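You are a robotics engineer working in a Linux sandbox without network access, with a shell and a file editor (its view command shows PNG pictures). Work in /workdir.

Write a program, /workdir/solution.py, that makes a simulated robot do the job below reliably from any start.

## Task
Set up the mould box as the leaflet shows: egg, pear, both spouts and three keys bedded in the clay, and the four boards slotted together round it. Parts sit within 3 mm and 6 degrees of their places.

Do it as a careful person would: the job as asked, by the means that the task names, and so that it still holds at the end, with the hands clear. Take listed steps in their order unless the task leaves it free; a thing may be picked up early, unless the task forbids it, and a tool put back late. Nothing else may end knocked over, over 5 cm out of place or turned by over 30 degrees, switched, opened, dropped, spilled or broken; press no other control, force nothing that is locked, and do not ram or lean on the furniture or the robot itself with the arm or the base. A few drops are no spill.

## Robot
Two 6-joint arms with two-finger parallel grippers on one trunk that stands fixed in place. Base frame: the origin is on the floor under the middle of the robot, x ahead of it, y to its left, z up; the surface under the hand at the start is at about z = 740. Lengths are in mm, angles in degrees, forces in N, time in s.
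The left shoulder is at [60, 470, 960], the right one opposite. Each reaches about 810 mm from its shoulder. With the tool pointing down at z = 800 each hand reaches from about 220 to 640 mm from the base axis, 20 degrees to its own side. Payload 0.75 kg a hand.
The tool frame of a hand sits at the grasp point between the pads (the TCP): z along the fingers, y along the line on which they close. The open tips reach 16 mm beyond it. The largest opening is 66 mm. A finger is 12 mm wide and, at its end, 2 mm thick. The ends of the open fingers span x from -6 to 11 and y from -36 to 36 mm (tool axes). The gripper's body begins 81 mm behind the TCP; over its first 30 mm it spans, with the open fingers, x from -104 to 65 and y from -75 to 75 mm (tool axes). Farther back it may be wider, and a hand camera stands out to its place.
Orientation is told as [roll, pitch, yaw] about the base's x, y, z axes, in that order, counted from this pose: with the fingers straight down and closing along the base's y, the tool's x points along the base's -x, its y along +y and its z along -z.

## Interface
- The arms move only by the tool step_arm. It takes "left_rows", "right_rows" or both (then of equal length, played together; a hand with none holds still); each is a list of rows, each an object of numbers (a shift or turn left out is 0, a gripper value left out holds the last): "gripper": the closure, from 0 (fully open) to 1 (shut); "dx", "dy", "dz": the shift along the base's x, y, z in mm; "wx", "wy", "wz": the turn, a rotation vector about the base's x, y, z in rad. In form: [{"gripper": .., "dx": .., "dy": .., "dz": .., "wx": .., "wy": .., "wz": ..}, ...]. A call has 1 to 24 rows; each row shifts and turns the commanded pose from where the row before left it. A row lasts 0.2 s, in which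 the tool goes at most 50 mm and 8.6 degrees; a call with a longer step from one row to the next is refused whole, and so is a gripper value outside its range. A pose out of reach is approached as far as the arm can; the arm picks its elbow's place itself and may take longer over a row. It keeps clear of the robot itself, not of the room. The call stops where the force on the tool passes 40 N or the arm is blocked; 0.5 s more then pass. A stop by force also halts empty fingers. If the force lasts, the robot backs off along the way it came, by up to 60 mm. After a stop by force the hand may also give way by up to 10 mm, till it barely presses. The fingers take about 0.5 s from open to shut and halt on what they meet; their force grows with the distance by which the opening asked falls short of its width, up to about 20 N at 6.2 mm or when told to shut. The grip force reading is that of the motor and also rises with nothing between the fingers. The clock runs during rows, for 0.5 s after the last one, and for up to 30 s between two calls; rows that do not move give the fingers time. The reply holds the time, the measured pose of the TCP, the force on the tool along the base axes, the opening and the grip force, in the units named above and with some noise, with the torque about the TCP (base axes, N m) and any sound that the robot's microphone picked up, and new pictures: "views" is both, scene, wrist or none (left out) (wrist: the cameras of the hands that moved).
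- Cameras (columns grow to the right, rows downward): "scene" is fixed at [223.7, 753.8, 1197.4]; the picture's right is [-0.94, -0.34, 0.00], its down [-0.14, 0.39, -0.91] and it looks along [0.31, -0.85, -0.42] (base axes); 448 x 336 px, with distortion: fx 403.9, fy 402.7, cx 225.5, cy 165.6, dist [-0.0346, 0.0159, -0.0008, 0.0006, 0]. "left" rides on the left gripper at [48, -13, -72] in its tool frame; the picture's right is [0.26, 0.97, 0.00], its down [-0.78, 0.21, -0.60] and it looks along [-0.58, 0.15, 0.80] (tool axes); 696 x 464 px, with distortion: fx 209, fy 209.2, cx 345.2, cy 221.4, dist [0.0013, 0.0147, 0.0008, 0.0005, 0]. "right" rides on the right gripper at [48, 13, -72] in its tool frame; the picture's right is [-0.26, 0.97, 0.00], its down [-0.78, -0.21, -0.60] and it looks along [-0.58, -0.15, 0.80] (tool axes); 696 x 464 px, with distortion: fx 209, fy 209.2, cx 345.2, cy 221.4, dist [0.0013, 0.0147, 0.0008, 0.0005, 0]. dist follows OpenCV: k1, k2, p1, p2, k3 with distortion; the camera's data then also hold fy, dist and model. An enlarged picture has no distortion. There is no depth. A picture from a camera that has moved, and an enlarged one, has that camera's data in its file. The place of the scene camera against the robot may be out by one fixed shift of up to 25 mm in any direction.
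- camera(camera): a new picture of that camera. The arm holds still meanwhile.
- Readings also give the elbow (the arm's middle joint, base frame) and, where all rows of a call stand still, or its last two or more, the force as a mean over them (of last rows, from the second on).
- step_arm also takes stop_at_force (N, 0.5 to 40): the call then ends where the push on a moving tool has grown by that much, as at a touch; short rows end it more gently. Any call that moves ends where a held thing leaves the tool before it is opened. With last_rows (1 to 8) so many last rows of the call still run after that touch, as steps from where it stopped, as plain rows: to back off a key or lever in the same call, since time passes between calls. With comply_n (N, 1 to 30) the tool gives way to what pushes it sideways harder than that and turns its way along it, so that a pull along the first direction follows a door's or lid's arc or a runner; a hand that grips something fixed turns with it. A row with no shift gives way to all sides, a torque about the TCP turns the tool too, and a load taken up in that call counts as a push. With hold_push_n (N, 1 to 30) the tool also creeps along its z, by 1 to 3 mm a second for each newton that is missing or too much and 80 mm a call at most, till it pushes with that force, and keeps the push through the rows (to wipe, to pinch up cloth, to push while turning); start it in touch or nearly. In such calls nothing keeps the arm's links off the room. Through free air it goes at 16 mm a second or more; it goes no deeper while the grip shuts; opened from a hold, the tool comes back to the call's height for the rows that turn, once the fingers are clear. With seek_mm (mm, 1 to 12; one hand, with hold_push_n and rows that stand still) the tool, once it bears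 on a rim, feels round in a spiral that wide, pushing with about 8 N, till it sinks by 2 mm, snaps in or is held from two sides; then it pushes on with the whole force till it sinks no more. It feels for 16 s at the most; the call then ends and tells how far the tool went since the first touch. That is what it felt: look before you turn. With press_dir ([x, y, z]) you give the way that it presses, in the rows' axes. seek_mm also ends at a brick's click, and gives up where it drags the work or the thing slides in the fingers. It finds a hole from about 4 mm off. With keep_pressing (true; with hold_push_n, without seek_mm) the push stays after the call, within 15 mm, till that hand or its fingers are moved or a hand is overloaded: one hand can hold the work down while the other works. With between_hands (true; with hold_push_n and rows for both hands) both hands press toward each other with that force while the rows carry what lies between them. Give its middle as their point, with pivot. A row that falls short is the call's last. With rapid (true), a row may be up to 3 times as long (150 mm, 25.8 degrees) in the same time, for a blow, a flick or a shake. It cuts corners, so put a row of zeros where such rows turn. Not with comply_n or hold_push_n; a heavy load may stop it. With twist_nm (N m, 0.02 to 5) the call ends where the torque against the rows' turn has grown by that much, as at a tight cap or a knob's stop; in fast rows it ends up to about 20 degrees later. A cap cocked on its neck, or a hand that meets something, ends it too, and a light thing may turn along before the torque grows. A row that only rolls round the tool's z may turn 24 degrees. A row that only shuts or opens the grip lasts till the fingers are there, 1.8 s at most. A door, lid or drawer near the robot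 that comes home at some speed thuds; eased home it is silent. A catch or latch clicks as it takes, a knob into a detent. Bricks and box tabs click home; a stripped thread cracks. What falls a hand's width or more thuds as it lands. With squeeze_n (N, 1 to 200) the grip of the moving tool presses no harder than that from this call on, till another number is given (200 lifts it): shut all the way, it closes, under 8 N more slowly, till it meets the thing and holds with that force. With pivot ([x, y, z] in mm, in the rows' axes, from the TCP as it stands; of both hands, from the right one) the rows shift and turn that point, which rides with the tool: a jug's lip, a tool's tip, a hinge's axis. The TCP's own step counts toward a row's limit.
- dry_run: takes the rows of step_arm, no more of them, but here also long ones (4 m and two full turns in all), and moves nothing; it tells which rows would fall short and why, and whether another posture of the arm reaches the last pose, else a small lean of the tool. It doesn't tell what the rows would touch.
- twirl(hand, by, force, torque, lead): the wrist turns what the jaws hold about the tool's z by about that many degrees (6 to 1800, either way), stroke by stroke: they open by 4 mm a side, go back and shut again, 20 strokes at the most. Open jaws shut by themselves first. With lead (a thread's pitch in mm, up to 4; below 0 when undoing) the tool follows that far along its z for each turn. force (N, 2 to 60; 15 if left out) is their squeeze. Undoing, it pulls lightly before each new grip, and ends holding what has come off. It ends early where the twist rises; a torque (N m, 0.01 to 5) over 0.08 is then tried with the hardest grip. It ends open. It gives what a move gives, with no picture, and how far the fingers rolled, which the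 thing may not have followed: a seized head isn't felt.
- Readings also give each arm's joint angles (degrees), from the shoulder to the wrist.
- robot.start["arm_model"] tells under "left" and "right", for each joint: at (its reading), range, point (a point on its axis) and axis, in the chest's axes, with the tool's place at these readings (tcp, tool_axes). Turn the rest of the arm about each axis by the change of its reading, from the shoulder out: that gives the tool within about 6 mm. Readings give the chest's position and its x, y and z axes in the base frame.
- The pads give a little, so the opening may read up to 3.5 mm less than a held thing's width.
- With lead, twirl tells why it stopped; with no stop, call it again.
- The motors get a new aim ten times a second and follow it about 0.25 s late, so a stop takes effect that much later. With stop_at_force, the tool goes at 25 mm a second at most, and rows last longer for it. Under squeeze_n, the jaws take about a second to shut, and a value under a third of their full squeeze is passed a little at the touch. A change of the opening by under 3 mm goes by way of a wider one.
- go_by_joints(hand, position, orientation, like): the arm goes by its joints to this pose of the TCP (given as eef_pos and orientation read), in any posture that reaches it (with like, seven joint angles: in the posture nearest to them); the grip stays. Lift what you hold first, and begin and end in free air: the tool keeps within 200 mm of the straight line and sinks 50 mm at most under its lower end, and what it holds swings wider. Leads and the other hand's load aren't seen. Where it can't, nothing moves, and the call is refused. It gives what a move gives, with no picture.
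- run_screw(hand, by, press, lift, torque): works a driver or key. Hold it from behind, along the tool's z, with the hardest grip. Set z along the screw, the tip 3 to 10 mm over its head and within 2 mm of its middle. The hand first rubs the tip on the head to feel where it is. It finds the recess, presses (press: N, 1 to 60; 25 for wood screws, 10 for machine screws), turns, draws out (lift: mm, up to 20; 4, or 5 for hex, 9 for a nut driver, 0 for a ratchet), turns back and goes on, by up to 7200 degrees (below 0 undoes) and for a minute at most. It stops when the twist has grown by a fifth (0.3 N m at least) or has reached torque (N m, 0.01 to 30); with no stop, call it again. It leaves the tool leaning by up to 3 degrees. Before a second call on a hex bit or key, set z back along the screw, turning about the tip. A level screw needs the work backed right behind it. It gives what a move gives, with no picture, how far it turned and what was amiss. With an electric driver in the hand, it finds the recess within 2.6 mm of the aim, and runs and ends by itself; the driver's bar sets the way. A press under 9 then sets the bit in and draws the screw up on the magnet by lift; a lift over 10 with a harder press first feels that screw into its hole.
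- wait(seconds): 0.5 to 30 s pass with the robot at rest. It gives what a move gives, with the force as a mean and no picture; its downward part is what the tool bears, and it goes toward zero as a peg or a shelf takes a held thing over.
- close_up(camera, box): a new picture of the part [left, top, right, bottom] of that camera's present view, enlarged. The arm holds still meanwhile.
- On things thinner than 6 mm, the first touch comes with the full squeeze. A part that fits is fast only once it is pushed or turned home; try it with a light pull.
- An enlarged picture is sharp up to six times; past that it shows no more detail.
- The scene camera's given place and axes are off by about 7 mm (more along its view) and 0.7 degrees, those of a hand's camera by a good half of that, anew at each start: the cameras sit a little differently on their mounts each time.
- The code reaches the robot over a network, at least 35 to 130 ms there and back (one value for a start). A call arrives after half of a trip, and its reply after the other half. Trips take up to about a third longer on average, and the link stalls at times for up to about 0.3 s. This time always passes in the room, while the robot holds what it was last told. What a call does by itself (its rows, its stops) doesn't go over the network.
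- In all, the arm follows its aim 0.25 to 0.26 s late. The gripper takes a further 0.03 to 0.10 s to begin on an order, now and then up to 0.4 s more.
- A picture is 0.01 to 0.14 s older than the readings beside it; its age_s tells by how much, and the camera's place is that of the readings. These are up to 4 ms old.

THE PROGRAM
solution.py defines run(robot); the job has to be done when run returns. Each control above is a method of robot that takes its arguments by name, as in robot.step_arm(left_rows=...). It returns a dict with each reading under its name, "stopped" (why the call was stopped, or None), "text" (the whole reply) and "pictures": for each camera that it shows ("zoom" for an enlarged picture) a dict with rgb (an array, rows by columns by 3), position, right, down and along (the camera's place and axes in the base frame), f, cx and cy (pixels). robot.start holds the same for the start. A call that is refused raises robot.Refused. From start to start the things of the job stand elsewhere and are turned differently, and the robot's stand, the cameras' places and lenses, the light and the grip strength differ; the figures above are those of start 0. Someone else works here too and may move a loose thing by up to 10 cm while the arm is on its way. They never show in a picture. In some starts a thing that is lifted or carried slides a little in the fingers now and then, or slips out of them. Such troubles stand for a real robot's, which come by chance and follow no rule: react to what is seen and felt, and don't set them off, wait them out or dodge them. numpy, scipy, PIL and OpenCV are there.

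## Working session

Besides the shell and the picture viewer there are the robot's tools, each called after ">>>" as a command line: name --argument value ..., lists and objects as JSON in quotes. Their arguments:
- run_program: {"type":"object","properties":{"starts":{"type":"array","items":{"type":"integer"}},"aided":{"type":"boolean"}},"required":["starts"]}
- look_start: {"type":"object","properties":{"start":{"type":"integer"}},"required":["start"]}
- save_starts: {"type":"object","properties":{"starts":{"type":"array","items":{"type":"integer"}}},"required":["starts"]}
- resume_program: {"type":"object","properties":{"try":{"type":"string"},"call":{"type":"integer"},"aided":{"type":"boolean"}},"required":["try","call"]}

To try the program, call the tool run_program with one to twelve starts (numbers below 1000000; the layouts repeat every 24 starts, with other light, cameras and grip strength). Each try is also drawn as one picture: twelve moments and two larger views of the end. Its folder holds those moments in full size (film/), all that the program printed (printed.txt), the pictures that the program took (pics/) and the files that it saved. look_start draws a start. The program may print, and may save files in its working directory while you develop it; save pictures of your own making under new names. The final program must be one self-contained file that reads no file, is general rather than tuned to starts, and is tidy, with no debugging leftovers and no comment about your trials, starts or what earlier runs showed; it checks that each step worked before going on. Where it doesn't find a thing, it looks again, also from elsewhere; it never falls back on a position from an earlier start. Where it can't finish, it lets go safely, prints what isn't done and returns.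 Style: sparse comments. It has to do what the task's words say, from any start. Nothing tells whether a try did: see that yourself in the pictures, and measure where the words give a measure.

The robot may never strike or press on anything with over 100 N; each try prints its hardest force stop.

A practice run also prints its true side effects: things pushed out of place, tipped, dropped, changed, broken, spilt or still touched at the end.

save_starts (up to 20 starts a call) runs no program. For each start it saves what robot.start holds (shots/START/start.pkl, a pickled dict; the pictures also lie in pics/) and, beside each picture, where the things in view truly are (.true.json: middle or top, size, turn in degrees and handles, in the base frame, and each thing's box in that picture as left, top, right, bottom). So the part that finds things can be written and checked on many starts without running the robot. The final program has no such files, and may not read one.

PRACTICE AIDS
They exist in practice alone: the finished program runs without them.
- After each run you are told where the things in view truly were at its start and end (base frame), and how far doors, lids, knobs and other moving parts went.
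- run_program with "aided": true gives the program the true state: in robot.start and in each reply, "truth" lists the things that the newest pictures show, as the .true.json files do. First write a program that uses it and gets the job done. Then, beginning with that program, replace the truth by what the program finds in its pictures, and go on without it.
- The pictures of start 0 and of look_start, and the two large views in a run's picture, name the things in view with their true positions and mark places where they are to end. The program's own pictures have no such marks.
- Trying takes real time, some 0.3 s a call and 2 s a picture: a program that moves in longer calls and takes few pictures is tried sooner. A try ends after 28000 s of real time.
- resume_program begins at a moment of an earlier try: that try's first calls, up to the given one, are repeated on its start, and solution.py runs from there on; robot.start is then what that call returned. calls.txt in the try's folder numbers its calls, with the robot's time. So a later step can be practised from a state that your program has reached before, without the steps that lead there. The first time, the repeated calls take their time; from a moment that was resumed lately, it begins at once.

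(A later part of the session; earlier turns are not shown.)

```bash
cd /workdir; cat dev/p8_world.py dev/p6_arm.py
```

```text
# ------------------------------------------------------ what the robot knows

# Where the hands look out from: x, y to the hand's own side, z, and the lean.
LOOKOUTS = ((340, 230, 1030, 0), (500, 230, 1020, 5), (520, 300, 1000, 25), (300, 430, 1000, -10),
            (400, 60, 1030, 10), (280, 150, 1000, -20), (500, 480, 1000, 15))
PARK = (330, 450, 1150, 15)
CLAY_MIDDLE = frame(40 * Z)
STOCK = {"egg": 1, "pear": 1, "spout": 2, "key": 3}


class World:
    def __init__(self, robot):
        self.robot, self.arms = robot, [Arm(robot, hand) for hand in HANDS]
        self.mould = self.rack = None
        data = robot.start["pictures"]["scene"]
        self.scene, self.scene_cast, self.scene_known = camera_frame(data), colour_cast(data["rgb"]), False
        self.things, self.fixtures, self.free = [], [PLATFORM], np.zeros(GRID.shape[:2], bool)

    def bodies(self, skip=None):
        held = [arm.held for arm in self.arms]
        return [t.body for t in (self.mould, self.rack, *self.things) if t and t is not skip and t not in held] + self.fixtures

    def riders(self, base):
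        return [t for t in self.things if (t.place if base is self.mould else t.slot) is not None]

    def relocate(self, base, pose):
        for thing in self.riders(base):
            thing.pose = pose @ inv(base.pose) @ thing.pose
        base.pose = pose

    def other(self, arm):
        return self.arms[arm is self.arms[0]]

    def post(self, arm, x, y, z, lean):
        return frame((x, y * np.sign(SHOULDER[arm.hand][1]), z), hand_axes(0, lean * DEG))

    def park(self, arm):
        home = self.post(arm, *PARK)
        if norm(arm.target[:3, 3] - home[:3, 3]) > 20:
            arm.travel(home, self.bodies())

    def go(self, arm, T, gap=None):
        other = self.other(arm)
        side, at = np.sign(SHOULDER[other.hand][1]), other.target[:3, 3]
        if side * (at[1] - T[1, 3]) < 330 or side * at[1] < 200 or at[2] < 950:
            self.park(other)
        arm.travel(T, self.bodies(), gap)

    # Calibration

    def find_fingers(self, arm):
        """Correct the camera's place on the hand by where it sees the open fingers."""
        for lookout in LOOKOUTS:
            view = arm.look_at(apply(arm.pose, 2 * Z), 42)
            view.blockers = []
            fit = best_fit([view], fingers(view.gap), [view.tool @ frame(step) for step in (0 * X, 4 * X, -4 * X, 4 * Z, -4 * Z)],
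                           [4, 4, 4, 0.005, 0.005, 0.005], 10)
            if fit.support > 0.6:
                arm.mount = inv(fit.pose) @ view.pose
                return
            self.go(arm, self.post(arm, *lookout))
        raise Trouble(f"the {arm.hand} camera doesn't show its fingers")

    def built(self):
        """The mould with the boards that stand in it."""
        shape = Faceted().include(MOULD, np.eye(4))
        for thing in self.things:
            if thing.kind in BOARDS and thing.place is not None:
                shape.include(thing.shape, inv(self.mould.pose) @ thing.pose)
        return shape

    def fit_mould(self, view, guesses, rough=False):
        blockers = [t.body for t in self.things if t.kind in PARTS or t.place is None]
        sigma, reach = ([15, 15, 15, 0.05, 0.05, 0.07], 35) if rough else ([3, 3, 3, 0.012, 0.012, 0.015], 8)
        return best_fit([view], self.built(), guesses, sigma, reach, blockers, 40, 2 if rough else 0.7)

    def search_mould(self, view):
        guesses = [pose @ frame(R=rot(Z * turn * np.pi / 2)) for pose in match_pattern([view], MOULD_PATTERN, 1) for turn in range(4)]
        return self.fit_mould(view, guesses, True) if guesses else None

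    def solve(self, sightings):
        """The joints' zero errors, and the mould's place on the table, that explain all sightings of it."""
        def adopt(x):
            for arm, part in zip(self.arms, x[3:].reshape(2, 12)):
                arm.offsets, arm.extra = part[:6], nudge(part[6:])
            return flat(*x[:3])

        def misses(x):
            back = inv(adopt(x) @ CLAY_MIDDLE)
            return np.concatenate([weight @ as_six(back @ arm.frame_at(q) @ arm.mount @ seen) for arm, q, seen, weight in sightings]
                                  + [x[3:] / scale[3:]])

        scale = np.r_[20, 20, 0.05, np.tile(np.r_[np.array([1.5, 1, 1.5, 3, 3, 4]) * DEG, 1, 1, 2, [0.5 * DEG] * 3], 2)]
        start = np.r_[self.mould.pose[:2, 3], heading(self.mould.pose[:3, 0]),
                      np.concatenate([np.r_[arm.offsets, as_six(arm.extra)] for arm in self.arms])]
        self.mould.pose = adopt(least_squares(misses, start, x_scale=scale, loss="soft_l1", f_scale=2.0, max_nfev=15).x)

    def calibrate(self):
        views = []
        for number, lookout in enumerate(LOOKOUTS):
            for arm in self.arms:
                self.go(arm, self.post(arm, *lookout), OPEN)
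                if number == 0:
                    self.find_fingers(arm)
                views.append(arm.look())
            guesses = match_pattern(views, MOULD_PATTERN, 1)
            if guesses:
                self.mould = Thing("mould", guesses[0])
                try:
                    return views + self.study_mould()
                except Trouble:
                    self.mould = None
        raise Trouble("the mould was not found")

    def study_mould(self):
        views, sightings, tall = [], [], [(solid((0, 900), (-700, 700), (0, TABLE + 100)), np.eye(4))]
        self.fixtures += tall
        try:
            for arm in self.arms:
                tried, count = [arm.goal], 0
                while count < 5:
                    if len(tried) > count + 4:
                        raise Trouble("the mould doesn't show clearly")
                    frames, cost = viewpoints(arm, apply(self.mould.pose, 40 * Z), 240, self.bodies())
                    q = inverse(arm.hand, frames)[0]
                    novelty = np.min([norm((q - other) * [2, 2, 2, 1.5, 1.5, 0.5]) for other in tried], 0)
                    choice = (cost - 4 * np.minimum(novelty, 1.3) * (count > 0) + 0.4 * abs(q - arm.goal).max(1)**2
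                              + 5 * (novelty < 0.3)).argmin()
                    self.go(arm, frames[choice])
                    tried.append(arm.goal)
                    view = arm.look()
                    fit = self.fit_mould(view, [self.mould.pose], True) if count else None
                    if not fit or fit.support < 0.68:
                        fit = self.search_mould(view)
                    views.append(view)
                    if fit and fit.support > 0.62:
                        if sightings and angle(fit.pose[:3, 0], self.mould.pose[:3, 0]) > 30 * DEG:
                            continue
                        noise = fit.covariance + np.diag(np.r_[[0.7] * 3, [0.2 * DEG] * 3]**2)
                        sightings.append((arm, view.q, inv(view.pose) @ fit.pose @ CLAY_MIDDLE, np.linalg.inv(np.linalg.cholesky(noise))))
                        if len(sightings) == 1:
                            self.mould.pose = fit.pose
                        self.solve(sightings)
                        count += 1
        finally:
            self.fixtures.pop()
        return views

    # Taking stock

    def level_under(self, view, pixel):
        for height, half in ((CLAY_TOP, (CLAY_X, CLAY_Y)), (SLATE_TOP, (110, 100))):
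            if (abs(apply(inv(self.mould.pose), view.on_level(pixel, TABLE + height + 10))[:2]) < half).all():
                return TABLE + height
        return TABLE

    def shows(self, arm, point, radius):
        eye = arm.pose @ arm.mount
        p = apply(inv(eye), point)
        ring = point + radius * np.r_[np.eye(3), -np.eye(3)]
        return (norm(p) < 430 and (abs(p[:2]) < p[2] * np.array([1.1, 0.85])).all() and eye[2, 3] - point[2] > 0.75 * norm(p)
                and not hidden(eye[:3, 3], ring, [(fingers(round(arm.gap)), arm.pose)], 2).any())

    def face(self, point, distance):
        """Bring the handiest camera to look at a point."""
        options = []
        for arm in self.arms:
            for far in (distance, 1.4 * distance):
                frames, cost = viewpoints(arm, point, far, self.bodies())
                if len(frames) and not arm.held:
                    cost = cost + abs(inverse(arm.hand, frames)[0] - arm.goal).max(1) + (far > distance)
                    options.append((cost.min(), arm, frames[cost.argmin()]))
        if not options:
            raise Trouble("no hand can look there")
        _, arm, T = min(options, key=lambda option: option[0])
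        self.go(arm, T, OPEN)
        return arm

    def identify(self, view, kind, point, blockers):
        pixels = [pixel for _, pixel in blobs(view, kind)] or [view.project(point)]
        pixel = min(pixels, key=lambda pixel: norm(pixel - view.project(point)))
        fit = fit_resting(view, kind, pixel, self.level_under(view, pixel), blockers)
        return fit if fit.support > 0.7 and fit.seen > 2.5 * PARTS[kind].size else None

    def lacking(self, kind):
        return STOCK[kind] - sum(thing.kind == kind for thing in self.things)

    def gather_parts(self, views, refuted, least):
        for kind in STOCK:
            clues = []
            for view in views if self.lacking(kind) else ():
                for weight, pixel in blobs(view, kind):
                    point = view.on_level(pixel, self.level_under(view, pixel) + (SPOUT_HIGH if kind == "spout" else RESTS[kind][0][0]))
                    clues.append((weight, point))
            ranked = [(sum(w for w, other in clues if norm(other - point) < 18) + weight, point) for weight, point in clues]
            for weight, point in sorted(ranked, key=lambda clue: -clue[0]):
                known = [t.pose[:3, 3] for t in self.things if t.kind == kind] + refuted[kind]
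                if not self.lacking(kind) or weight < least or any(norm(point - other) < 22 for other in known):
                    continue
                near = [arm for arm in self.arms if self.shows(arm, point, PARTS[kind].size)]
                try:
                    arm = near[0] if near else self.face(point, 300)
                except Trouble:
                    continue
                fit = self.identify(arm.look_at(point, PARTS[kind].size + 22), kind, point, self.bodies())
                if fit and all(norm(fit.pose[:3, 3] - t.pose[:3, 3]) > 14 for t in self.things):
                    self.things.append(Thing(kind, fit.pose))
                    if kind == "spout" and abs(fit.pose[2, 3] - TABLE - SPOUT_HIGH) < 4:
                        self.fixtures.append((SPOUT_STAND, flat(*fit.pose[:2, 3], heading(fit.pose[:3, 2]))))
                else:
                    refuted[kind].append(point)

    def fit_rack(self, view, guesses, boards, reach):
        """The rack's pose by the boards in it, which are given as (kind, pose in the rack)."""
        shape = Faceted().include(RACK, np.eye(4))
        for kind, pose in boards:
            shape.include(BOARDS[kind], pose)
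        return best_fit([view], shape, guesses, [reach / 2, reach / 2, 3, 0.01, 0.01, reach / 300], reach, (), 70)

    def gather_boards(self, views):
        for guess in match_pattern(views, RACK_PATTERN, 2):
            view = self.face(apply(guess, 60 * Z), 270).look()
            guesses = [guess] + match_pattern([view], RACK_PATTERN, 2)
            fit = self.fit_rack(view, [near for pose in guesses for near in around(pose, 14)], RACKED, 20)
            if fit.support > 0.55:
                self.rack = Thing("rack", flat(*fit.pose[:2, 3], heading(fit.pose[:3, 0])))
                self.things += [Thing(kind, self.rack.pose @ pose, slot) for slot, (kind, pose) in enumerate(RACKED)]
                return

    def take_stock(self, earlier=()):
        """Look round till every thing of the job is known."""
        views, refuted = list(earlier), {kind: [] for kind in STOCK}
        for view in views:
            view.refresh()
        for number, lookout in enumerate(LOOKOUTS):
            if not (earlier and number == 0):
                for arm in self.arms:
                    self.go(arm, self.post(arm, *lookout), OPEN)
                    views.append(arm.look())
                self.gather_parts(views, refuted, 0.9 if number < 3 else 0.4 if number < 6 else 0.1)
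                if not self.rack:
                    self.gather_boards(views)
                if self.rack and not any(map(self.lacking, STOCK)):
                    break
        for view in views:
            self.free |= from_above(view, "table", 0)[0] > 0.6

    # Close looks

    def from_aside(self, mould):
        """The fixed camera's picture of the mould, placed so that the mould has this pose; none if it's hidden."""
        data = enlarge(self.robot, "scene", self.scene, apply(mould, 55 * Z), 85 if self.scene_known else 130)
        picture = Picture(data, self.scene, self.scene_cast)
        picture.blockers = [(shape, arm.pose) for arm in self.arms for shape in (fingers(round(arm.gap)), HOUSING_SHAPE)]
        fit = self.fit_mould(picture, [mould], False) if self.scene_known else self.fit_mould(picture, around(mould, 20), True)
        if fit.support < 0.6 or fit.seen < 350:
            return []
        self.scene = picture.pose = mould @ inv(fit.pose) @ picture.pose
        self.scene_known = True
        return [picture]

    def sight_mould(self, view):
        """The mould's pose as this view has it."""
        fit = self.fit_mould(view, around(self.mould.pose, 4))
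        if fit.support < 0.6:
            fit = max([fit, self.fit_mould(view, around(self.mould.pose, 25), True), self.search_mould(view) or fit],
                      key=lambda fit: fit.support)
        if fit.support < 0.55 or fit.seen < 150:
            raise Trouble("the mould doesn't show clearly")
        self.relocate(self.mould, flat(*apply(fit.pose, 40 * Z)[:2], heading(fit.pose[:3, 0])))
        return fit.pose

    def fit_held(self, arm, views):
        """Update how the hand holds its thing: much as it was taken, unless it shows to have slid."""
        thing, tool = arm.held, arm.pose
        about = tool @ frame((PAD_X, 0, TIP - 3))
        sigma = [1.5, 0.5, 1.5, 0.012, 0.02, 0.012] if thing.kind in BOARDS else [2, 0.5, 2, 0.012, 0.03, 0.05]
        if thing.kind == "key":
            sigma[3:] = 0.006, 0.008, 0.02
        best = Fit(views, thing.shape, tool @ inv(arm.taken), sigma, 5, self.bodies(), about)
        for x, z, pitch in ((0, 0, 0), (0, 0, 0.2), (0, 0, -0.2), (0, 5, 0), (5, 0, 0), (-5, 0, 0), (0, 0, 0.45), (0, 0, -0.45)):
            if best.support < 0.8:
                start = about @ nudge(np.array([x, 0, z, 0, pitch, 0])) @ inv(about) @ tool @ inv(arm.grasp)
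                fit = Fit(views, thing.shape, start, [3, 0.7, 3, 0.05, 0.12, 0.12], 10, self.bodies(), about)
                if fit.support > best.support + 0.06:
                    best, arm.taken = fit, inv(fit.pose) @ tool
        if best.support < 0.45:
            raise Trouble(f"the {thing.kind} doesn't show in the hand")
        thing.pose, arm.grasp = best.pose, inv(best.pose) @ tool
        return best

    def refit(self, arm, thing):
        """Look again at a thing that is to be picked up."""
        others = self.bodies(thing)
        if thing.kind in BOARDS:
            fit = best_fit([arm.look()], thing.shape, around(thing.pose, 6), [3, 2, 1, 0.03, 0.005, 0.02], 8, others, enough=0.75)
            fit = fit if fit.support > 0.55 else None
        else:
            view = arm.look_at(thing.pose[:3, 3], thing.shape.size + 22)
            fit = self.identify(view, thing.kind, thing.pose[:3, 3], others)
            if not fit or fit.support < 0.9:
                local = Fit([view], thing.shape, thing.pose, [3, 3, 3, 0.08, 0.08, 1e-3], 6, others)
                fit = local if local.support > (fit.support if fit else 0.7) else fit
        if not fit:
            self.things.remove(thing)
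            raise Trouble(f"the {thing.kind} is not where it was")
        pose = nearest_turn(thing.kind, fit.pose, thing.pose)
        if thing.slot is not None:
            rack = pose @ inv(RACKED[thing.slot][1])
            self.relocate(self.rack, flat(*rack[:2, 3], heading(rack[:3, 0])))
        thing.pose = pose


# --------------------------------------------------------------------- an arm

# How far each soft joint trails its command, and how far it gives to each newton metre.
STICK = np.array([0.25, 0.75, 0.42, 0.1, 0.1, 0.28]) * DEG
GIVE = np.array([0, 0.12, 0.2, 0.3, 0.45, 0]) * DEG


def droop(hand, q):
    T, axes, points = forward(hand, q)
    weights = ((1, 7.8, 0.3 * points[1] + 0.7 * points[2]), (2, 7.4, (points[2] + points[4]) / 2), (4, 9.8, apply(T, -110 * Z)))
    return GIVE * sum((np.arange(6) <= last) * (np.cross(axes, points - at) @ Z) * weight / 1000 for last, weight, at in weights)


def camera_frame(data):
    u, _, v = np.linalg.svd(np.c_[data["right"], data["down"], data["along"]])
    return frame(data["position"], u @ v)


def stride(A, B, shift, turn):
    return max(norm(B[:3, 3] - A[:3, 3]) / shift, norm(rotvec(A[:3, :3].T @ B[:3, :3])) / turn)


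def enlarge(robot, camera, pose, point, radius):
    """An enlarged picture of a ball of this radius."""
    data = robot.start["pictures"][camera]
    size, p = np.array(data["rgb"].shape[1::-1]), apply(inv(pose), point)
    half = np.clip(data["f"] * radius * norm(p) / max(p[2], 1)**2, size[1] / 12, size[1] / 2) * size / size[1]
    middle = np.clip(p[:2] / max(p[2], 1) * data["f"] + [data["cx"], data["cy"]], half, size - half)
    return robot.close_up(camera=camera, box=np.round(np.r_[middle - half, middle + half]).astype(int).tolist())["pictures"]["zoom"]


class View(Picture):
    """A picture from a hand's camera, placed by that arm's calibration."""

    def __init__(self, arm, data):
        super().__init__(data, None, arm.cast)
        self.arm, self.gap, self.q = arm, round(arm.gap), arm.q
        self.refresh()

    def refresh(self):
        self.tool = self.arm.frame_at(self.q)
        self.pose, self.blockers = self.tool @ self.arm.mount, [(fingers(self.gap), self.tool)]


class Arm:
    """Joint values are as the motors read them; frames are where the tool truly is."""

    def __init__(self, robot, hand):
        self.robot, self.hand = robot, hand
        self.offsets, self.extra, self.trim, self.way = np.zeros(6), np.eye(4), np.zeros(6), np.zeros(6)
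        self.held, self.grasp, self.taken, self.closure, self.samples = None, None, None, 0.0, 0
        self.read(robot.start)
        self.lose_track()
        data = robot.start["pictures"][hand]
        self.mount = inv(forward(hand, self.q)[0]) @ camera_frame(data)
        self.cast = colour_cast(data["rgb"])

    def read(self, reply):
        R = Rotation.from_euler("xyz", reply[self.hand + "_orientation"], degrees=True).as_matrix() @ hand_axes(0)
        self.q = inverse(self.hand, frame(reply[self.hand + "_eef_pos"], R))[0]
        self.gap, self.angles = reply[self.hand + "_finger_gap"], reply[self.hand + "_joint angles"]
        self.force = np.array(reply[self.hand + "_ft_force"]); self.moment = np.array(reply[self.hand + "_moment"])

    def lose_track(self):
        self.goal, self.unsure = self.q, True
        self.aim = self.command(self.q)

    def frame_at(self, q):
        return forward(self.hand, q + self.offsets)[0] @ self.extra

    def joints(self, T):
        q, span = inverse(self.hand, T @ inv(self.extra))
        if span > LONGEST + 5 or (q < JOINT_LOW - 4 * DEG).any() or (q > JOINT_HIGH + 4 * DEG).any():
            raise Trouble(f"a pose is out of the {self.hand} arm's reach")
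        return q - self.offsets

    @property
    def pose(self):
        return self.frame_at(self.q)

    @property
    def target(self):
        return self.frame_at(self.goal)

    def command(self, q):
        return forward(self.hand, q - droop(self.hand, q) + self.way * STICK + self.trim)[0]

    def send(self, rows, **options):
        for i in range(0, len(rows), 24):
            reply = self.robot.step_arm(**{self.hand + "_rows": rows[i:i + 24]}, **options)
            self.read(reply)
            if reply["stopped"]:
                self.lose_track()
                raise Trouble(f"the {self.hand} arm stopped: {reply['stopped']}")

    def follow(self, path, hold=1, gap=None):
        """One row for each set of joints, with the joints' lag made up for."""
        rows = []
        for q in path:
            self.way = np.clip(self.way + (q - self.goal) / (0.1 * STICK), -1, 1)
            aim = self.command(q)
            count = int(stride(self.aim, aim, 48, 8.3 * DEG)) + 1
            step = np.r_[aim[:3, 3] - self.aim[:3, 3], rotvec(aim[:3, :3] @ self.aim[:3, :3].T)] / count
            rows += [dict(zip(("dx", "dy", "dz", "wx", "wy", "wz"), step.tolist())) for _ in range(count)]
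            self.goal, self.aim = q, aim
        if gap is not None:
            rows[0]["gripper"] = self.closure = float(np.clip(1 - gap / OPEN, 0, 1))
        self.send(rows + [{"dx": 0.0}] * hold)

    def grip(self, gap, steps=1):
        closure = float(np.clip(1 - gap / OPEN, 0, 1))
        self.send([{"gripper": c} for c in np.linspace(self.closure, closure, steps + 1)[1:].tolist()])
        self.closure = closure

    def straight(self, *frames, step=8.0):
        path, start = [], self.target
        for end in frames:
            count = int(stride(start, end, step, step / 300)) + 1
            path += [self.joints(blend(start, end, (i + 1) / count)) for i in range(count)]
            start = end
        return path

    def move(self, *frames, step=8.0, **options):
        self.follow(self.straight(*frames, step=step), **options)

    def arrive(self, T, onward, tolerance=1.0, tries=3):
        """Come to T with each joint already going the way that leads on by `onward`; repeat till it is met."""
        goal = self.joints(T)
        ahead = goal - self.joints(shifted(T, -unit(onward)))
        way = np.where(abs(ahead) > 0.004 * STICK, np.sign(ahead), np.where(self.way < 0, -1, 1))
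        start = goal - way * np.maximum(abs(ahead) * 8, 0.6 * STICK + 0.15 * DEG)
        for _ in range(tries):
            self.follow([(self.goal + start) / 2, start, start, *np.linspace(start, goal, 5)[1:]])
            miss = self.pose[:3, 3] - T[:3, 3]
            along = miss @ unit(onward)
            if norm(miss - along * unit(onward)) < tolerance and abs(along) < 2 * tolerance \
                    and stride(self.pose, T, np.inf, 0.8 * DEG) < tolerance:
                return True
            self.learn()
        return False

    def learn(self):
        """Each move ends a little off at random, so the misses are averaged."""
        self.samples += 1
        self.trim = np.clip(self.trim + max(1.4 / (self.samples + 1), 0.35) * (self.goal - self.q), -2 * DEG, 2 * DEG)

    def slide(self, T):
        """Go to T against a load, making up for what the arm gives."""
        start = self.target
        count = int(stride(start, T, 18, 1)) + 1
        for i in [*range(1, count + 1), count]:
            self.move(blend(start, T, i / count), step=3)
            if norm(self.pose[:3, 3] - self.target[:3, 3]) > 25:
                raise Trouble("something is in the way")
            self.learn()

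    def raised(self, q, height):
        T = lifted(self.frame_at(q), height)
        wrist = apply(T, -HAND * Z) - SHOULDER[self.hand]
        found = inverse(self.hand, shifted(T, -unit(wrist) * max(norm(wrist) - LONGEST + 6, 0)) @ inv(self.extra))[0] - self.offsets
        if found[4] > 12 * DEG and abs(found - q)[[3, 5]].max() < 35 * DEG and abs(found[5]) < JOINT_HIGH[5] + 3 * DEG:
            return found
        return q - height / 500 * np.eye(6)[1]

    def travel(self, T, bodies, gap=None):
        """Go to T by the lowest way that keeps the hand and its load off the bodies."""
        goal = self.joints(T)
        points = np.r_[HOUSING_POINTS, finger_points(round(max(self.gap, gap or 0)))]
        if self.held:
            shape = self.held.shape
            load = shape.edges[::6, :3] if self.held.kind in BOARDS else shape.tips[::3]
            points = np.r_[points, with_margin(apply(inv(self.grasp), load), 0)]
        best = None
        for up, down in sorted(itertools.product((0, 35, 70, 110, 160), repeat=2), key=sum):
            stops = [self.goal, self.raised(self.goal, up), self.raised(goal, down), goal]
            path = np.concatenate([np.linspace(a, b, count, endpoint=False) for a, b, count in zip(stops, stops[1:], (5, 30, 5))] + [[goal]])
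            frames = np.array([self.frame_at(q) for q in path])
            length = np.r_[0, np.cumsum([stride(a, b, 1, 0.25 * DEG) + 1e-6 for a, b in zip(frames, frames[1:])])]
            room = clearance(frames, points, bodies)
            wanted = np.minimum(25, np.minimum(room[0] - 2 + 0.15 * length, room[-1] - 2 + 0.15 * (length[-1] - length)))
            if best is None or (room - wanted).min() > best[0]:
                best = (room - wanted).min(), path, length
            if best[0] >= 0:
                break
        if best[0] < -12:
            raise Trouble(f"no clear way for the {self.hand} hand")
        _, path, length = best
        count = int(length[-1] / 27) + 3
        t = np.arange(1, count + 1) / count
        marks = length[-1] * (t - 0.07 * np.sin(2 * np.pi * t))
        self.trim, self.samples = np.zeros(6), 0
        self.follow(np.array([np.interp(marks, length, column) for column in path.T]).T, gap=gap)
        if self.unsure and room[-1] > 30:
            self.synchronise()
        self.learn()

    def synchronise(self):
        """Rows only tell changes; this makes the commanded pose known again."""
        euler = Rotation.from_matrix(self.aim[:3, :3] @ hand_axes(0)).as_euler("xyz", degrees=True)
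        try:
            self.read(self.robot.go_by_joints(hand=self.hand, position=self.aim[:3, 3].tolist(),
                                              orientation=euler.tolist(), like=list(self.angles)))
            self.unsure = False
        except self.robot.Refused:
            pass

    def look(self):
        return View(self, self.robot.camera(camera=self.hand)["pictures"][self.hand])

    def look_at(self, point, radius):
        return View(self, enlarge(self.robot, self.hand, self.pose @ self.mount, point, radius))
```

```bash
cd /workdir; cat dev/p3_fit.py dev/p4_things.py dev/p7_find.py
```

```text
# ---------------------------------------------------------- picture fitting

class Picture:
    """An undistorted picture, with its camera's frame in the room."""

    def __init__(self, data, pose, cast):
        rgb = np.ascontiguousarray(data["rgb"], np.uint8)
        self.focal = np.array([data["f"], data.get("fy", data["f"])], float)
        self.centre = np.array([data["cx"], data["cy"]], float)
        if data.get("dist") is not None:
            K = np.array([[self.focal[0], 0, self.centre[0]], [0, self.focal[1], self.centre[1]], [0, 0, 1]])
            maps = cv2.initUndistortRectifyMap(K, np.array(data["dist"], float), None, K, rgb.shape[1::-1], cv2.CV_32FC1)
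            rgb = cv2.remap(rgb, *maps, cv2.INTER_CUBIC, borderMode=cv2.BORDER_REPLICATE)
        self.rgb, self.pose, self.size = rgb.astype(np.float32), pose, np.array(rgb.shape[1::-1])
        self.cast, self.blurred, self.blockers = cast, {}, []

    @property
    def eye(self):
        return self.pose[:3, 3]

    def project(self, points):
        p = apply(inv(self.pose), points)
        return p[..., :2] / np.maximum(p[..., 2:], 1e-3) * self.focal + self.centre

    def rays(self, pixels):
        xy = (np.asarray(pixels, float) - self.centre) / self.focal
        return unit(np.concatenate([xy, np.ones_like(xy[..., :1])], -1)) @ self.pose[:3, :3].T

    def on_level(self, pixels, z):
        rays = self.rays(pixels)
        return self.eye + rays * ((z - self.eye[2]) / np.minimum(rays[..., 2], -1e-3))[..., None]

    def inside(self, pixels, margin=2):
        return ((pixels >= margin) & (pixels < self.size - margin)).all(-1)

    def colours(self, pixels, blur=0.7):
        blur = round(blur * 2) / 2 if blur > 1 else 0.7
        if blur not in self.blurred:
            self.blurred[blur] = cv2.GaussianBlur(self.rgb, (0, 0), blur)
        pixels = np.clip(pixels, -1e4, 1e4).astype(np.float32)
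        grid = pixels if pixels.ndim == 3 else pixels[:, None]
        found = cv2.remap(self.blurred[blur], grid, None, cv2.INTER_LINEAR, borderMode=cv2.BORDER_REPLICATE)
        return found.reshape(pixels.shape[:-1] + (3,))

    def likeness(self, pixels, material):
        return likeness(tones(self.colours(pixels)) - self.cast, material)

    def tones(self):
        return tones(cv2.GaussianBlur(self.rgb, (0, 0), 1.0)) - self.cast


def hidden(eye, points, bodies, grow=0.0):
    """Which points lie behind one of these (shape, pose) bodies."""
    covered = np.zeros(len(points), bool)
    for shape, pose in bodies:
        back = inv(pose)
        start, rays = apply(back, eye), (points - eye) @ back[:3, :3].T
        for planes in shape.pieces:
            gap = -(planes[:, :3] @ start + planes[:, 3] - grow)
            rate = rays @ planes[:, :3].T
            t = gap / np.where(abs(rate) < 1e-9, 1e-9, rate)
            enter, leave = np.where(rate < 0, t, 0).max(1), np.where(rate >= 0, t, 1).min(1)
            covered |= enter < leave
    return covered


class Edges:
    """A body's visible outline points, each with the picture's best edges across it."""

    SPAN, KEEP = 16, 4

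    def __init__(self, picture, shape, pose, reach, blockers):
        points, normals, material, kind, length = shape.outline(apply(inv(pose), picture.eye))
        points, normals = apply(pose, points), normals @ pose[:3, :3].T
        pixels = picture.project(points)
        keep = picture.inside(pixels, 4) & (apply(inv(picture.pose), points)[:, 2] > 15)
        keep &= ~hidden(picture.eye, points, [(shape, pose)], -0.35)
        keep &= ~hidden(picture.eye, points - 1.2 * unit(points - picture.eye), [*blockers, *picture.blockers], 0.4)
        self.points, self.normals, self.length = points[keep], normals[keep], length[keep]
        self.material, self.kind, self.count = material[keep], kind[keep], int(keep.sum())
        if self.count >= 6:
            self.search(picture, reach)

    def search(self, picture, reach):
        self.pixel = 0.5 / norm(picture.project(self.points + 0.5 * self.normals) - picture.project(self.points))
        self.step = np.maximum(self.pixel * 0.8, reach / (self.SPAN - 4))
        offsets = np.arange(-self.SPAN, self.SPAN + 1) * self.step[:, None]
        line = self.points[:, None] + offsets[..., None] * self.normals[:, None]
        side = np.cross(self.normals, unit(self.points - picture.eye))[:, None] * self.step[:, None, None]
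        blur = 0.45 * float(np.median(self.step / self.pixel))
        colours = sum(picture.colours(picture.project(line + k * side), blur) for k in (-1, 0, 1)) / 3
        match, found = np.zeros(colours.shape[:2]), tones(colours) - picture.cast
        level = colours[:, 1:-1].mean(-1)
        rise = np.hypot(norm(colours[:, 2:] - colours[:, :-2]) / (level + 50),
                        0.6 * norm(found[:, 2:, :2] - found[:, :-2, :2]) * level / (level + 20))
        for index in np.unique(self.material):
            match[self.material == index] = likeness(found[self.material == index], MATERIALS[index])
        before, here, after = rise[:, 1:-3], rise[:, 2:-2], rise[:, 3:-1]
        inner, outer = match[:, :-6], match[:, 6:]
        darker = colours[:, :-6].sum(-1) < colours[:, 6:].sum(-1)
        kind = self.kind[:, None]
        border = inner / (inner + 0.1) * (1 - 0.85 * outer / np.maximum(inner, outer))
        fitting = np.where(kind == BORDER, border,
                           np.where(kind == CREASE, 0.6 * np.sqrt(inner * outer), outer * np.where(darker, 1, 0.3)))
        score = here**2 / (here**2 + 0.06**2) * fitting * ((here > before) & (here >= after))
        score *= picture.inside(picture.project(line[:, 3:-3]))
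        where = offsets[:, 3:-3] + self.step[:, None] * np.clip(
            0.5 * (before - after) / np.minimum(before - 2 * here + after, -1e-6), -0.5, 0.5)
        best = np.argsort(-score, 1)[:, :self.KEEP]
        self.score, self.offset = np.take_along_axis(score, best, 1), np.take_along_axis(where, best, 1)


class Fit:
    """A body's pose fitted to the edges in pictures.

    The guess is taken as right within sigma (three shifts, three turns) in the frame `about`."""

    def __init__(self, pictures, shape, guess, sigma, reach, blockers=(), about=None):
        about = guess if about is None else about
        sigma = np.array(sigma, float)
        self.pose, self.support, self.seen, self.shift = guess, 0.0, 0.0, np.zeros(6)
        self.covariance = np.diag(sigma**2)
        first = True
        for reach in [reach * 0.4**k for k in range(5) if reach * 0.4**k > 2] + [1.5]:
            found = [e for e in (Edges(p, shape, self.pose, reach, blockers) for p in pictures) if e.count >= 6]
            if not found:
                self.support = self.seen = 0.0
                return
            self.solve(found, about @ nudge(self.shift), sigma, reach, first)
            self.pose, first = about @ nudge(self.shift) @ inv(about) @ guess, False

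    def solve(self, found, about, sigma, reach, first):
        points, normals, length, pixel, score, offset = (np.concatenate([getattr(e, name) for e in found])
                                                         for name in ("points", "normals", "length", "pixel", "score", "offset"))
        normals = normals @ about[:3, :3]
        J = np.c_[normals, np.cross(apply(inv(about), points), normals)]
        floor = np.hypot(0.7 * pixel, 0.2)
        weight = np.minimum(length / np.maximum(6 * pixel, 3), 1)
        steps = np.zeros((1, 6))
        if first and reach > 4:
            steps = np.r_[steps, np.random.default_rng(0).normal(size=(23, 6)) * sigma]
            steps /= np.maximum(1, abs(steps @ J.T).mean(1) / (0.4 * reach))[:, None]
        for width in np.r_[np.geomspace(0.35, 0.07, 8), 0.07, 0.07] * reach:
            width = np.maximum(width, floor)
            miss = offset - (steps @ J.T)[..., None]
            near = score * np.exp(-0.5 * (miss / width[:, None])**2)
            total = near.sum(-1)
            trust = weight / width**2 / (total + 0.05)
            H = np.einsum("sn,ni,nj->sij", trust * total, J, J, optimize=True) + np.diag(sigma**-2)
            pull = (trust * (near * miss).sum(-1)) @ J - (steps + self.shift) / sigma**2
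            steps = steps + np.linalg.solve(H, pull[..., None])[..., 0]
        merit = np.log(total + 0.1) @ weight - 0.5 * (((steps + self.shift) / sigma)**2).sum(1)
        best = merit.argmax()
        self.shift, self.covariance = self.shift + steps[best], np.linalg.inv(H[best])
        good = ((abs(miss[best]) < 2 * floor[:, None]) * score).max(1)
        self.seen = length.sum()
        self.support = np.minimum(good / 0.3, 1) @ length / self.seen
        self.detail = (points, good, np.take_along_axis(miss[best], near[best].argmax(1)[:, None], 1)[:, 0], found)


# ------------------------------------------------------- the things of the job

SLATE_TOP, BATTEN_TOP, CLAY_TOP = 18.0, 34.0, 46.0
CLAY_X, CLAY_Y = 68.0, 58.0
KEY_HOLES = ((54, -44), (-54, -44), (0, 44))
EGG_BED = ((30, 8), (24.3, 16.2), (18, 19.9), (10, 21), (2.5, 20.3), (-5, 18.9), (-12.5, 15.9), (-19, 10.9), (-24, 5))
PEAR_BED = ((30, 8), (25.3, 17.6), (18.5, 21.7), (10, 21.9), (2, 19.2), (-5.5, 15.2), (-13.5, 11.8), (-21.5, 10.4), (-28, 5.6))


def rectangle(x0, x1, y0, y1):
    return [(x0, y0), (x1, y0), (x1, y1), (x0, y1)]


def block(shape, x, y, z, material, spacing=4.0):
    shape.prism(rectangle(*x, *y), (X, Y, Z), *z, material, spacing)
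    shape.piece(corners(x, y, z))


def mould_shape():
    """Origin on the table; the spouts' grooves open toward +y."""
    shape = Faceted()
    block(shape, (-110, 110), (-100, 100), (0, SLATE_TOP), "slate", 7)
    for y in ((68.5, 80.5), (-80.5, -68.5)):
        block(shape, (-50, 50), y, (SLATE_TOP, BATTEN_TOP), "wood")
    plan = [(-CLAY_X, -CLAY_Y), (CLAY_X, -CLAY_Y)] + [(x, CLAY_Y) for x in (CLAY_X, 44, 16, -16, -44, -CLAY_X)]
    shape.prism(plan, (X, Y, Z), SLATE_TOP, CLAY_TOP, "clay", skip=lambda p: p[2] > 40 and abs(abs(p[0]) - 30) < 1)
    shape.piece(corners((-CLAY_X, CLAY_X), (-CLAY_Y, CLAY_Y), (SLATE_TOP, CLAY_TOP)))
    for x, bed in ((-30, EGG_BED), (30, PEAR_BED)):
        side = [(CLAY_Y, 14), *bed]
        shape.hollow([(x - r, y) for y, r in side] + [(x + r, y) for y, r in side[::-1]], CLAY_TOP, "clay")
    for x, y in KEY_HOLES:
        shape.hollow([(x + 6.1 * np.cos(t), y + 6.1 * np.sin(t)) for t in np.linspace(0, 2 * np.pi, 15)], CLAY_TOP, "clay")
    return shape


MOULD = mould_shape()

# Small parts turn about z, which runs to the blunt end, the spout's wide end or the key's dome.
PARTS = {
    "egg": Turned([(-26, 0), (-26, 4), (-22, 10), (-15.5, 15), (-8, 17.9), (-0.5, 19.5), (7, 20), (14.8, 18.9),
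                   (21.2, 15.2), (26.1, 7), (26.1, 0)], "white"),
    "pear": Turned([(-28, 0), (-27.9, 4.7), (-22.5, 9.3), (-14.5, 10.8), (-9, 12.4), (-5, 14.9), (1, 18.3), (9, 21),
                    (17.4, 20.7), (21.1, 19), (24.2, 16.5), (28.1, 7), (28.1, 0)], "green", cuts=(-14.5, -9, -5)),
    "spout": Turned([(-13.6, 0), (-13.6, 7.15), (13.6, 13.15), (13.6, 0)], "yellow"),
    "key": Turned([(-13.1, 0), (-13.1, 4.5), (-11.8, 5.7), (-3.11, 5.7), (-3.1, 9.6), (4, 9.5), (8, 8.2), (11.2, 5.2), (13, 1.8), (13.1, 0)],
                  "red", cuts=(-3.11,)),
}
THICK, HIGH = 9.0, 80.0
LONG_AT, SHORT_AT, SLOT = 63.25, 73.25, 5.5


def board_shape(half, slot, up, material):
    """Origin in the middle, x along it and z up."""
    shape = Faceted()
    notch = [(SLOT + 1.5, 40), (SLOT, 37), (SLOT, -0.5), (-SLOT, -0.5), (-SLOT, 37), (-SLOT - 1.5, 40)]
    plan = [(-half, -40), (half, -40), (half, 40), *[(s * slot + x, z) for s in (1, -1) for x, z in notch], (-half, 40)]
    shape.prism([(up * x, up * z) for x, z in plan], (X, Z, Y), -THICK / 2, THICK / 2, material)
    for x, z in (((-half, half), (-40, -0.5)), ((SLOT - slot, slot - SLOT), (-0.5, 40)),
                 ((slot + SLOT, half), (-0.5, 40)), ((-half, -slot - SLOT), (-0.5, 40))):
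        shape.piece(corners(x, (-THICK / 2, THICK / 2), up * np.array(z)))
    return shape


def solid(x, y, z):
    shape = Faceted()
    shape.piece(corners(x, y, z))
    return shape


BOARDS = {"long": board_shape(94, SHORT_AT, 1, "white"), "short": board_shape(84, LONG_AT, -1, "wood")}
RACKED = [(kind, frame((0, y, 48))) for kind, y in (("long", -69), ("short", -23), ("long", 23), ("short", 69))]
RACK = solid((-40, 40), (-90, 90), (0, 28))
SHAPES = {"mould": MOULD, "rack": RACK, **PARTS, **BOARDS}
PLATFORM = (solid((-400, 175), (-700, 700), (0, 890)), np.eye(4))

LYING, ACROSS = rot(-X * np.pi / 2), rot(Z * np.pi / 2)
# The leaflet's order, in the mould's frame.
PLACES = [("egg", frame((-30, 3, CLAY_TOP), LYING)), ("pear", frame((30, 1, CLAY_TOP), LYING)),
          *[("spout", frame((x, 44, CLAY_TOP), LYING)) for x in (-30, 30)],
          *[("key", frame((x, y, CLAY_TOP + 4))) for x, y in KEY_HOLES],
          *[("long", frame((0, y, SLATE_TOP + HIGH / 2))) for y in (LONG_AT, -LONG_AT)],
          *[("short", frame((x, 0, SLATE_TOP + HIGH / 2), ACROSS)) for x in (SHORT_AT, -SHORT_AT)]]
# How a thing rests on a flat top: the height of its middle, and its axis' rise.
RESTS = {"egg": [(19, 17 * DEG)], "pear": [(17, 20 * DEG)], "spout": [(9.8, 12 * DEG)],
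         "key": [(13, 90 * DEG), (9.5, 0)], "long": [(40, 90 * DEG)], "short": [(40, 90 * DEG)]}
SPOUT_HIGH = 34.0
SPOUT_STAND = solid((-14, 14), (-14, 14), (0, 29)).include(solid((-50, 50), (-70, 70), (0, 22)), np.eye(4))


def resting(point, toward, rise):
    return frame(point, rot(Z * toward) @ rot(Y * (np.pi / 2 - rise)))


class Thing:
    def __init__(self, kind, pose, slot=None):
        self.kind, self.pose, self.home, self.slot = kind, pose, pose, slot
        self.place = self.seated = None

    @property
    def shape(self):
        return SHAPES[self.kind]

    @property
    def body(self):
        return self.shape, self.pose


# ----------------------------------------------------------------- the gripper

OPEN, TIP, PAD_X = 66.0, 16.0, 2.8
# A finger's sections: z, x from and to, and its inner and outer y beyond half the opening.
FINGER = np.array([(TIP, -2.3, 7.9, 0, 1.5), (-14.6, -13.2, 13.7, 3, 15.5), (-40, -29, 28, 3, 28), (-68, -29, 28, 3, 28)])
HOUSING = (((-25, 25), (-75, 75), (-92, -68)), ((-116, -60), (-30, 30), (-130, -88)),
           ((40, 65), (-34, 34), (-84, -62)), ((-45, 45), (-45, 45), (-200, -92)))
LENS = np.array([48.0, 0, -72])


def finger_section(z, gap, side):
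    x0, x1, inner, outer = (np.interp(-z, -FINGER[:, 0], column) for column in FINGER.T[1:])
    return corners((x0, x1), side * (0.51 * gap + np.array([inner, outer])), [z])


@functools.cache
def fingers(gap):
    """The fingers as a camera sees them; only their ends' edges are known well."""
    shape = Faceted()
    for side in (-1, 1):
        sections = [finger_section(z, gap, side) for z in FINGER[:, 0]]
        shape.convex(np.concatenate(sections[:2]), "black", 1.9)
        shape.piece(np.concatenate(sections[1:]))
    shape.rows = [row for row in shape.rows if row[2] > FINGER[1, 0] + 0.1]
    return shape


def with_margin(points, margin):
    return np.c_[points, np.broadcast_to(margin, len(points))]


@functools.cache
def finger_points(gap):
    sections = [finger_section(z, gap, side) for z in (16, 11, 5, -2, -10, -20, -30, -42) for side in (-1, 1)]
    points = np.concatenate([np.r_[s, (s[:2] + s[2:]) / 2] for s in sections])
    return with_margin(points, 0.06 * (TIP - points[:, 2]))


def housing_points():
    points = []
    for box in HOUSING:
        grid = corners(*(np.linspace(a, b, int(np.ceil((b - a) / 24)) + 1) for a, b in box))
        points.append(grid[(np.isclose(grid, [a for a, _ in box]) | np.isclose(grid, [b for _, b in box])).sum(1) >= 2])
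    return with_margin(np.concatenate(points), 8.0)


HOUSING_POINTS = housing_points()
HOUSING_SHAPE = functools.reduce(lambda shape, box: shape.include(solid(*box), np.eye(4)), HOUSING, Faceted())


# -------------------------------------------------------------- finding things

CELL = 4.0
GRID = np.stack(np.meshgrid(np.arange(170, 830, CELL), np.arange(-640, 640, CELL), indexing="ij"), -1)
# Seen from above: material, level, and patches (x from, to, y from, to, weight).
MOULD_PATTERN = [("clay", CLAY_TOP, [(-CLAY_X, CLAY_X, -CLAY_Y, CLAY_Y, 2.0), (-100, 100, -90, 90, -1.6)]),
                 ("slate", SLATE_TOP, [(-110, 110, -100, 100, 0.8), (-75, 75, -70, 70, -0.4)])]
RACK_PATTERN = [(material, 80, [(-80, 80, pose[1, 3] - 9, pose[1, 3] + 9, 0.5 if kind == own else -0.4) for kind, pose in RACKED])
                for material, own in (("white", "long"), ("wood", "short"))]


def from_above(view, material, height):
    """How much each cell at this height looks like the material, and whether the view shows it."""
    points = np.dstack([GRID, np.full(GRID.shape[:2], TABLE + height)])
    pixels = view.project(points)
    shown = view.inside(pixels) & (norm(points - view.eye) < 2.6 * (view.eye[2] - TABLE))
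    shown[shown] = ~hidden(view.eye, points[shown], view.blockers, 1.5)
    return view.likeness(pixels, material) * shown, shown


def match_pattern(views, pattern, count):
    """The flat poses at which the pattern matches best."""
    maps = []
    for material, height, _ in pattern:
        found, shown = np.sum([from_above(view, material, height) for view in views], 0)
        maps.append(np.float32(found / (shown + 0.2)))
    around = np.stack(np.meshgrid(*[np.arange(-38, 39) * CELL] * 2, indexing="ij"), -1)
    matches = []
    for yaw in np.arange(0, 360, 6) * DEG:
        x, y = np.moveaxis(around @ rot(Z * yaw)[:2, :2], -1, 0)
        score = 0
        for found, (_, _, patches) in zip(maps, pattern):
            masks = [((x > a) & (x < b) & (y > c) & (y < d), weight) for a, b, c, d, weight in patches]
            score += cv2.filter2D(found, -1, np.float32(sum(mask * weight / mask.sum() for mask, weight in masks)),
                                  borderType=cv2.BORDER_CONSTANT)
        matches.append((score.max(), yaw, GRID[np.unravel_index(score.argmax(), score.shape)]))
    chosen = []
    for score, yaw, at in sorted(matches, key=lambda match: -match[0]):
        if score > 0.15 and all(abs(wrap(yaw - other)) > 20 * DEG or norm(at - place) > 40 for other, place in chosen):
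            chosen.append((yaw, at))
    return [flat(*at, yaw) for yaw, at in chosen[:count]]


def best_fit(views, shape, guesses, sigma, reach, blockers=(), lift=0.0, enough=2.0):
    best = None
    for guess in guesses:
        fit = Fit(views, shape, guess, sigma, reach, blockers, guess @ frame(lift * Z))
        if best is None or fit.support > best.support:
            best = fit
        if best.support > enough:
            break
    return best


def around(pose, distance):
    return [pose @ frame(distance * step) for step in (0 * X, Y, -Y, X, -X)]


def blobs(view, kind):
    """Patches that have a small part's colour and could have its size, each with how likely it is one."""
    shape = PARTS[kind]
    mask = np.uint8(likeness(view.tones, MATERIALS[shape.material]) > 0.45)
    girth = shape.profile[:, 1].max()
    if view.focal[0] * girth / (view.eye[2] - TABLE) > 20:
        mask = cv2.morphologyEx(cv2.morphologyEx(mask, cv2.MORPH_CLOSE, np.ones((3, 3))), cv2.MORPH_OPEN, np.ones((5, 5)))
    _, _, stats, middles = cv2.connectedComponentsWithStats(mask)
    ring = np.array([rot(Z * a)[0] for a in np.arange(16) * np.pi / 8]) * (shape.size + 16)
    found = []
    for (*_, width, height, area), middle in zip(stats[1:], middles[1:]):
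        point = view.on_level(middle, TABLE + 20)
        p = apply(inv(view.pose), point)
        share = area / (np.pi * (view.focal[0] * girth / p[2])**2 * norm(p) / p[2])
        if (0.2 < share < 2.6 and area > max(12, 0.35 * width * height) and (abs(point[:2] - [490, 0]) < [310, 600]).all()
                and norm(p) < 2.4 * (view.eye[2] - TABLE)):
            outside = view.project(point + ring)
            ground = np.maximum(view.likeness(outside, "table"), view.likeness(outside, "wood")).mean()
            found.append(((0.1 + ground) * np.exp(-np.log(share)**2 / 2), middle))
    return sorted(found, key=lambda blob: -blob[0])


def fit_resting(view, kind, pixel, level, blockers):
    """A small part's pose from where its middle shows, if it rests on this level or, for a spout, on its stand."""
    fits = []
    for height, rise in RESTS[kind] + [(SPOUT_HIGH, 0)] * (kind == "spout" and level == TABLE):
        point, upright = view.on_level(pixel, level + height), rise > 1
        sigma = [7, 7, 1, 0.01, 0.01, 1e-3] if upright else [7, 7, 1, 1e-3, 0.03, 0.25]
        for toward in [0] if upright else np.arange(10) * np.pi / 5:
            fits.append(Fit([view], PARTS[kind], resting(point, toward, rise), sigma, 8, blockers, frame(point, rot(Z * toward))))
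    return max(fits, key=lambda fit: fit.support * min(fit.seen / (3 * PARTS[kind].size), 1))


@functools.cache
def attitudes():
    return np.array([hand_axes(yaw * DEG, lean * DEG, toward * DEG) for yaw in range(-180, 180, 15)
                     for lean in (0, 15, 28, 40) for toward in (range(-90, 91, 30) if lean else [0])])


def viewpoints(arm, point, distance, bodies):
    """Tool frames from which the hand's camera has the point in clear view, with their costs."""
    sight = unit([-0.15, -np.sign(arm.mount[1, 3]) * 0.12, 1])
    frames = np.tile(np.eye(4), (len(attitudes()), 1, 1))
    frames[:, :3, :3], frames[:, :3, 3] = attitudes(), point - attitudes() @ (arm.mount[:3, 3] + distance * sight)
    cost = strain(arm.hand, frames) + beyond(np.arccos(-attitudes()[:, 2] @ sight), 0, 35 * DEG)
    live = np.isfinite(cost) & (frames[:, 0, 3] < 690)
    frames, cost = frames[live], cost[live]
    clear = clearance(frames, np.r_[HOUSING_POINTS, finger_points(OPEN)], bodies) > 30
    return frames[clear], cost[clear]
```

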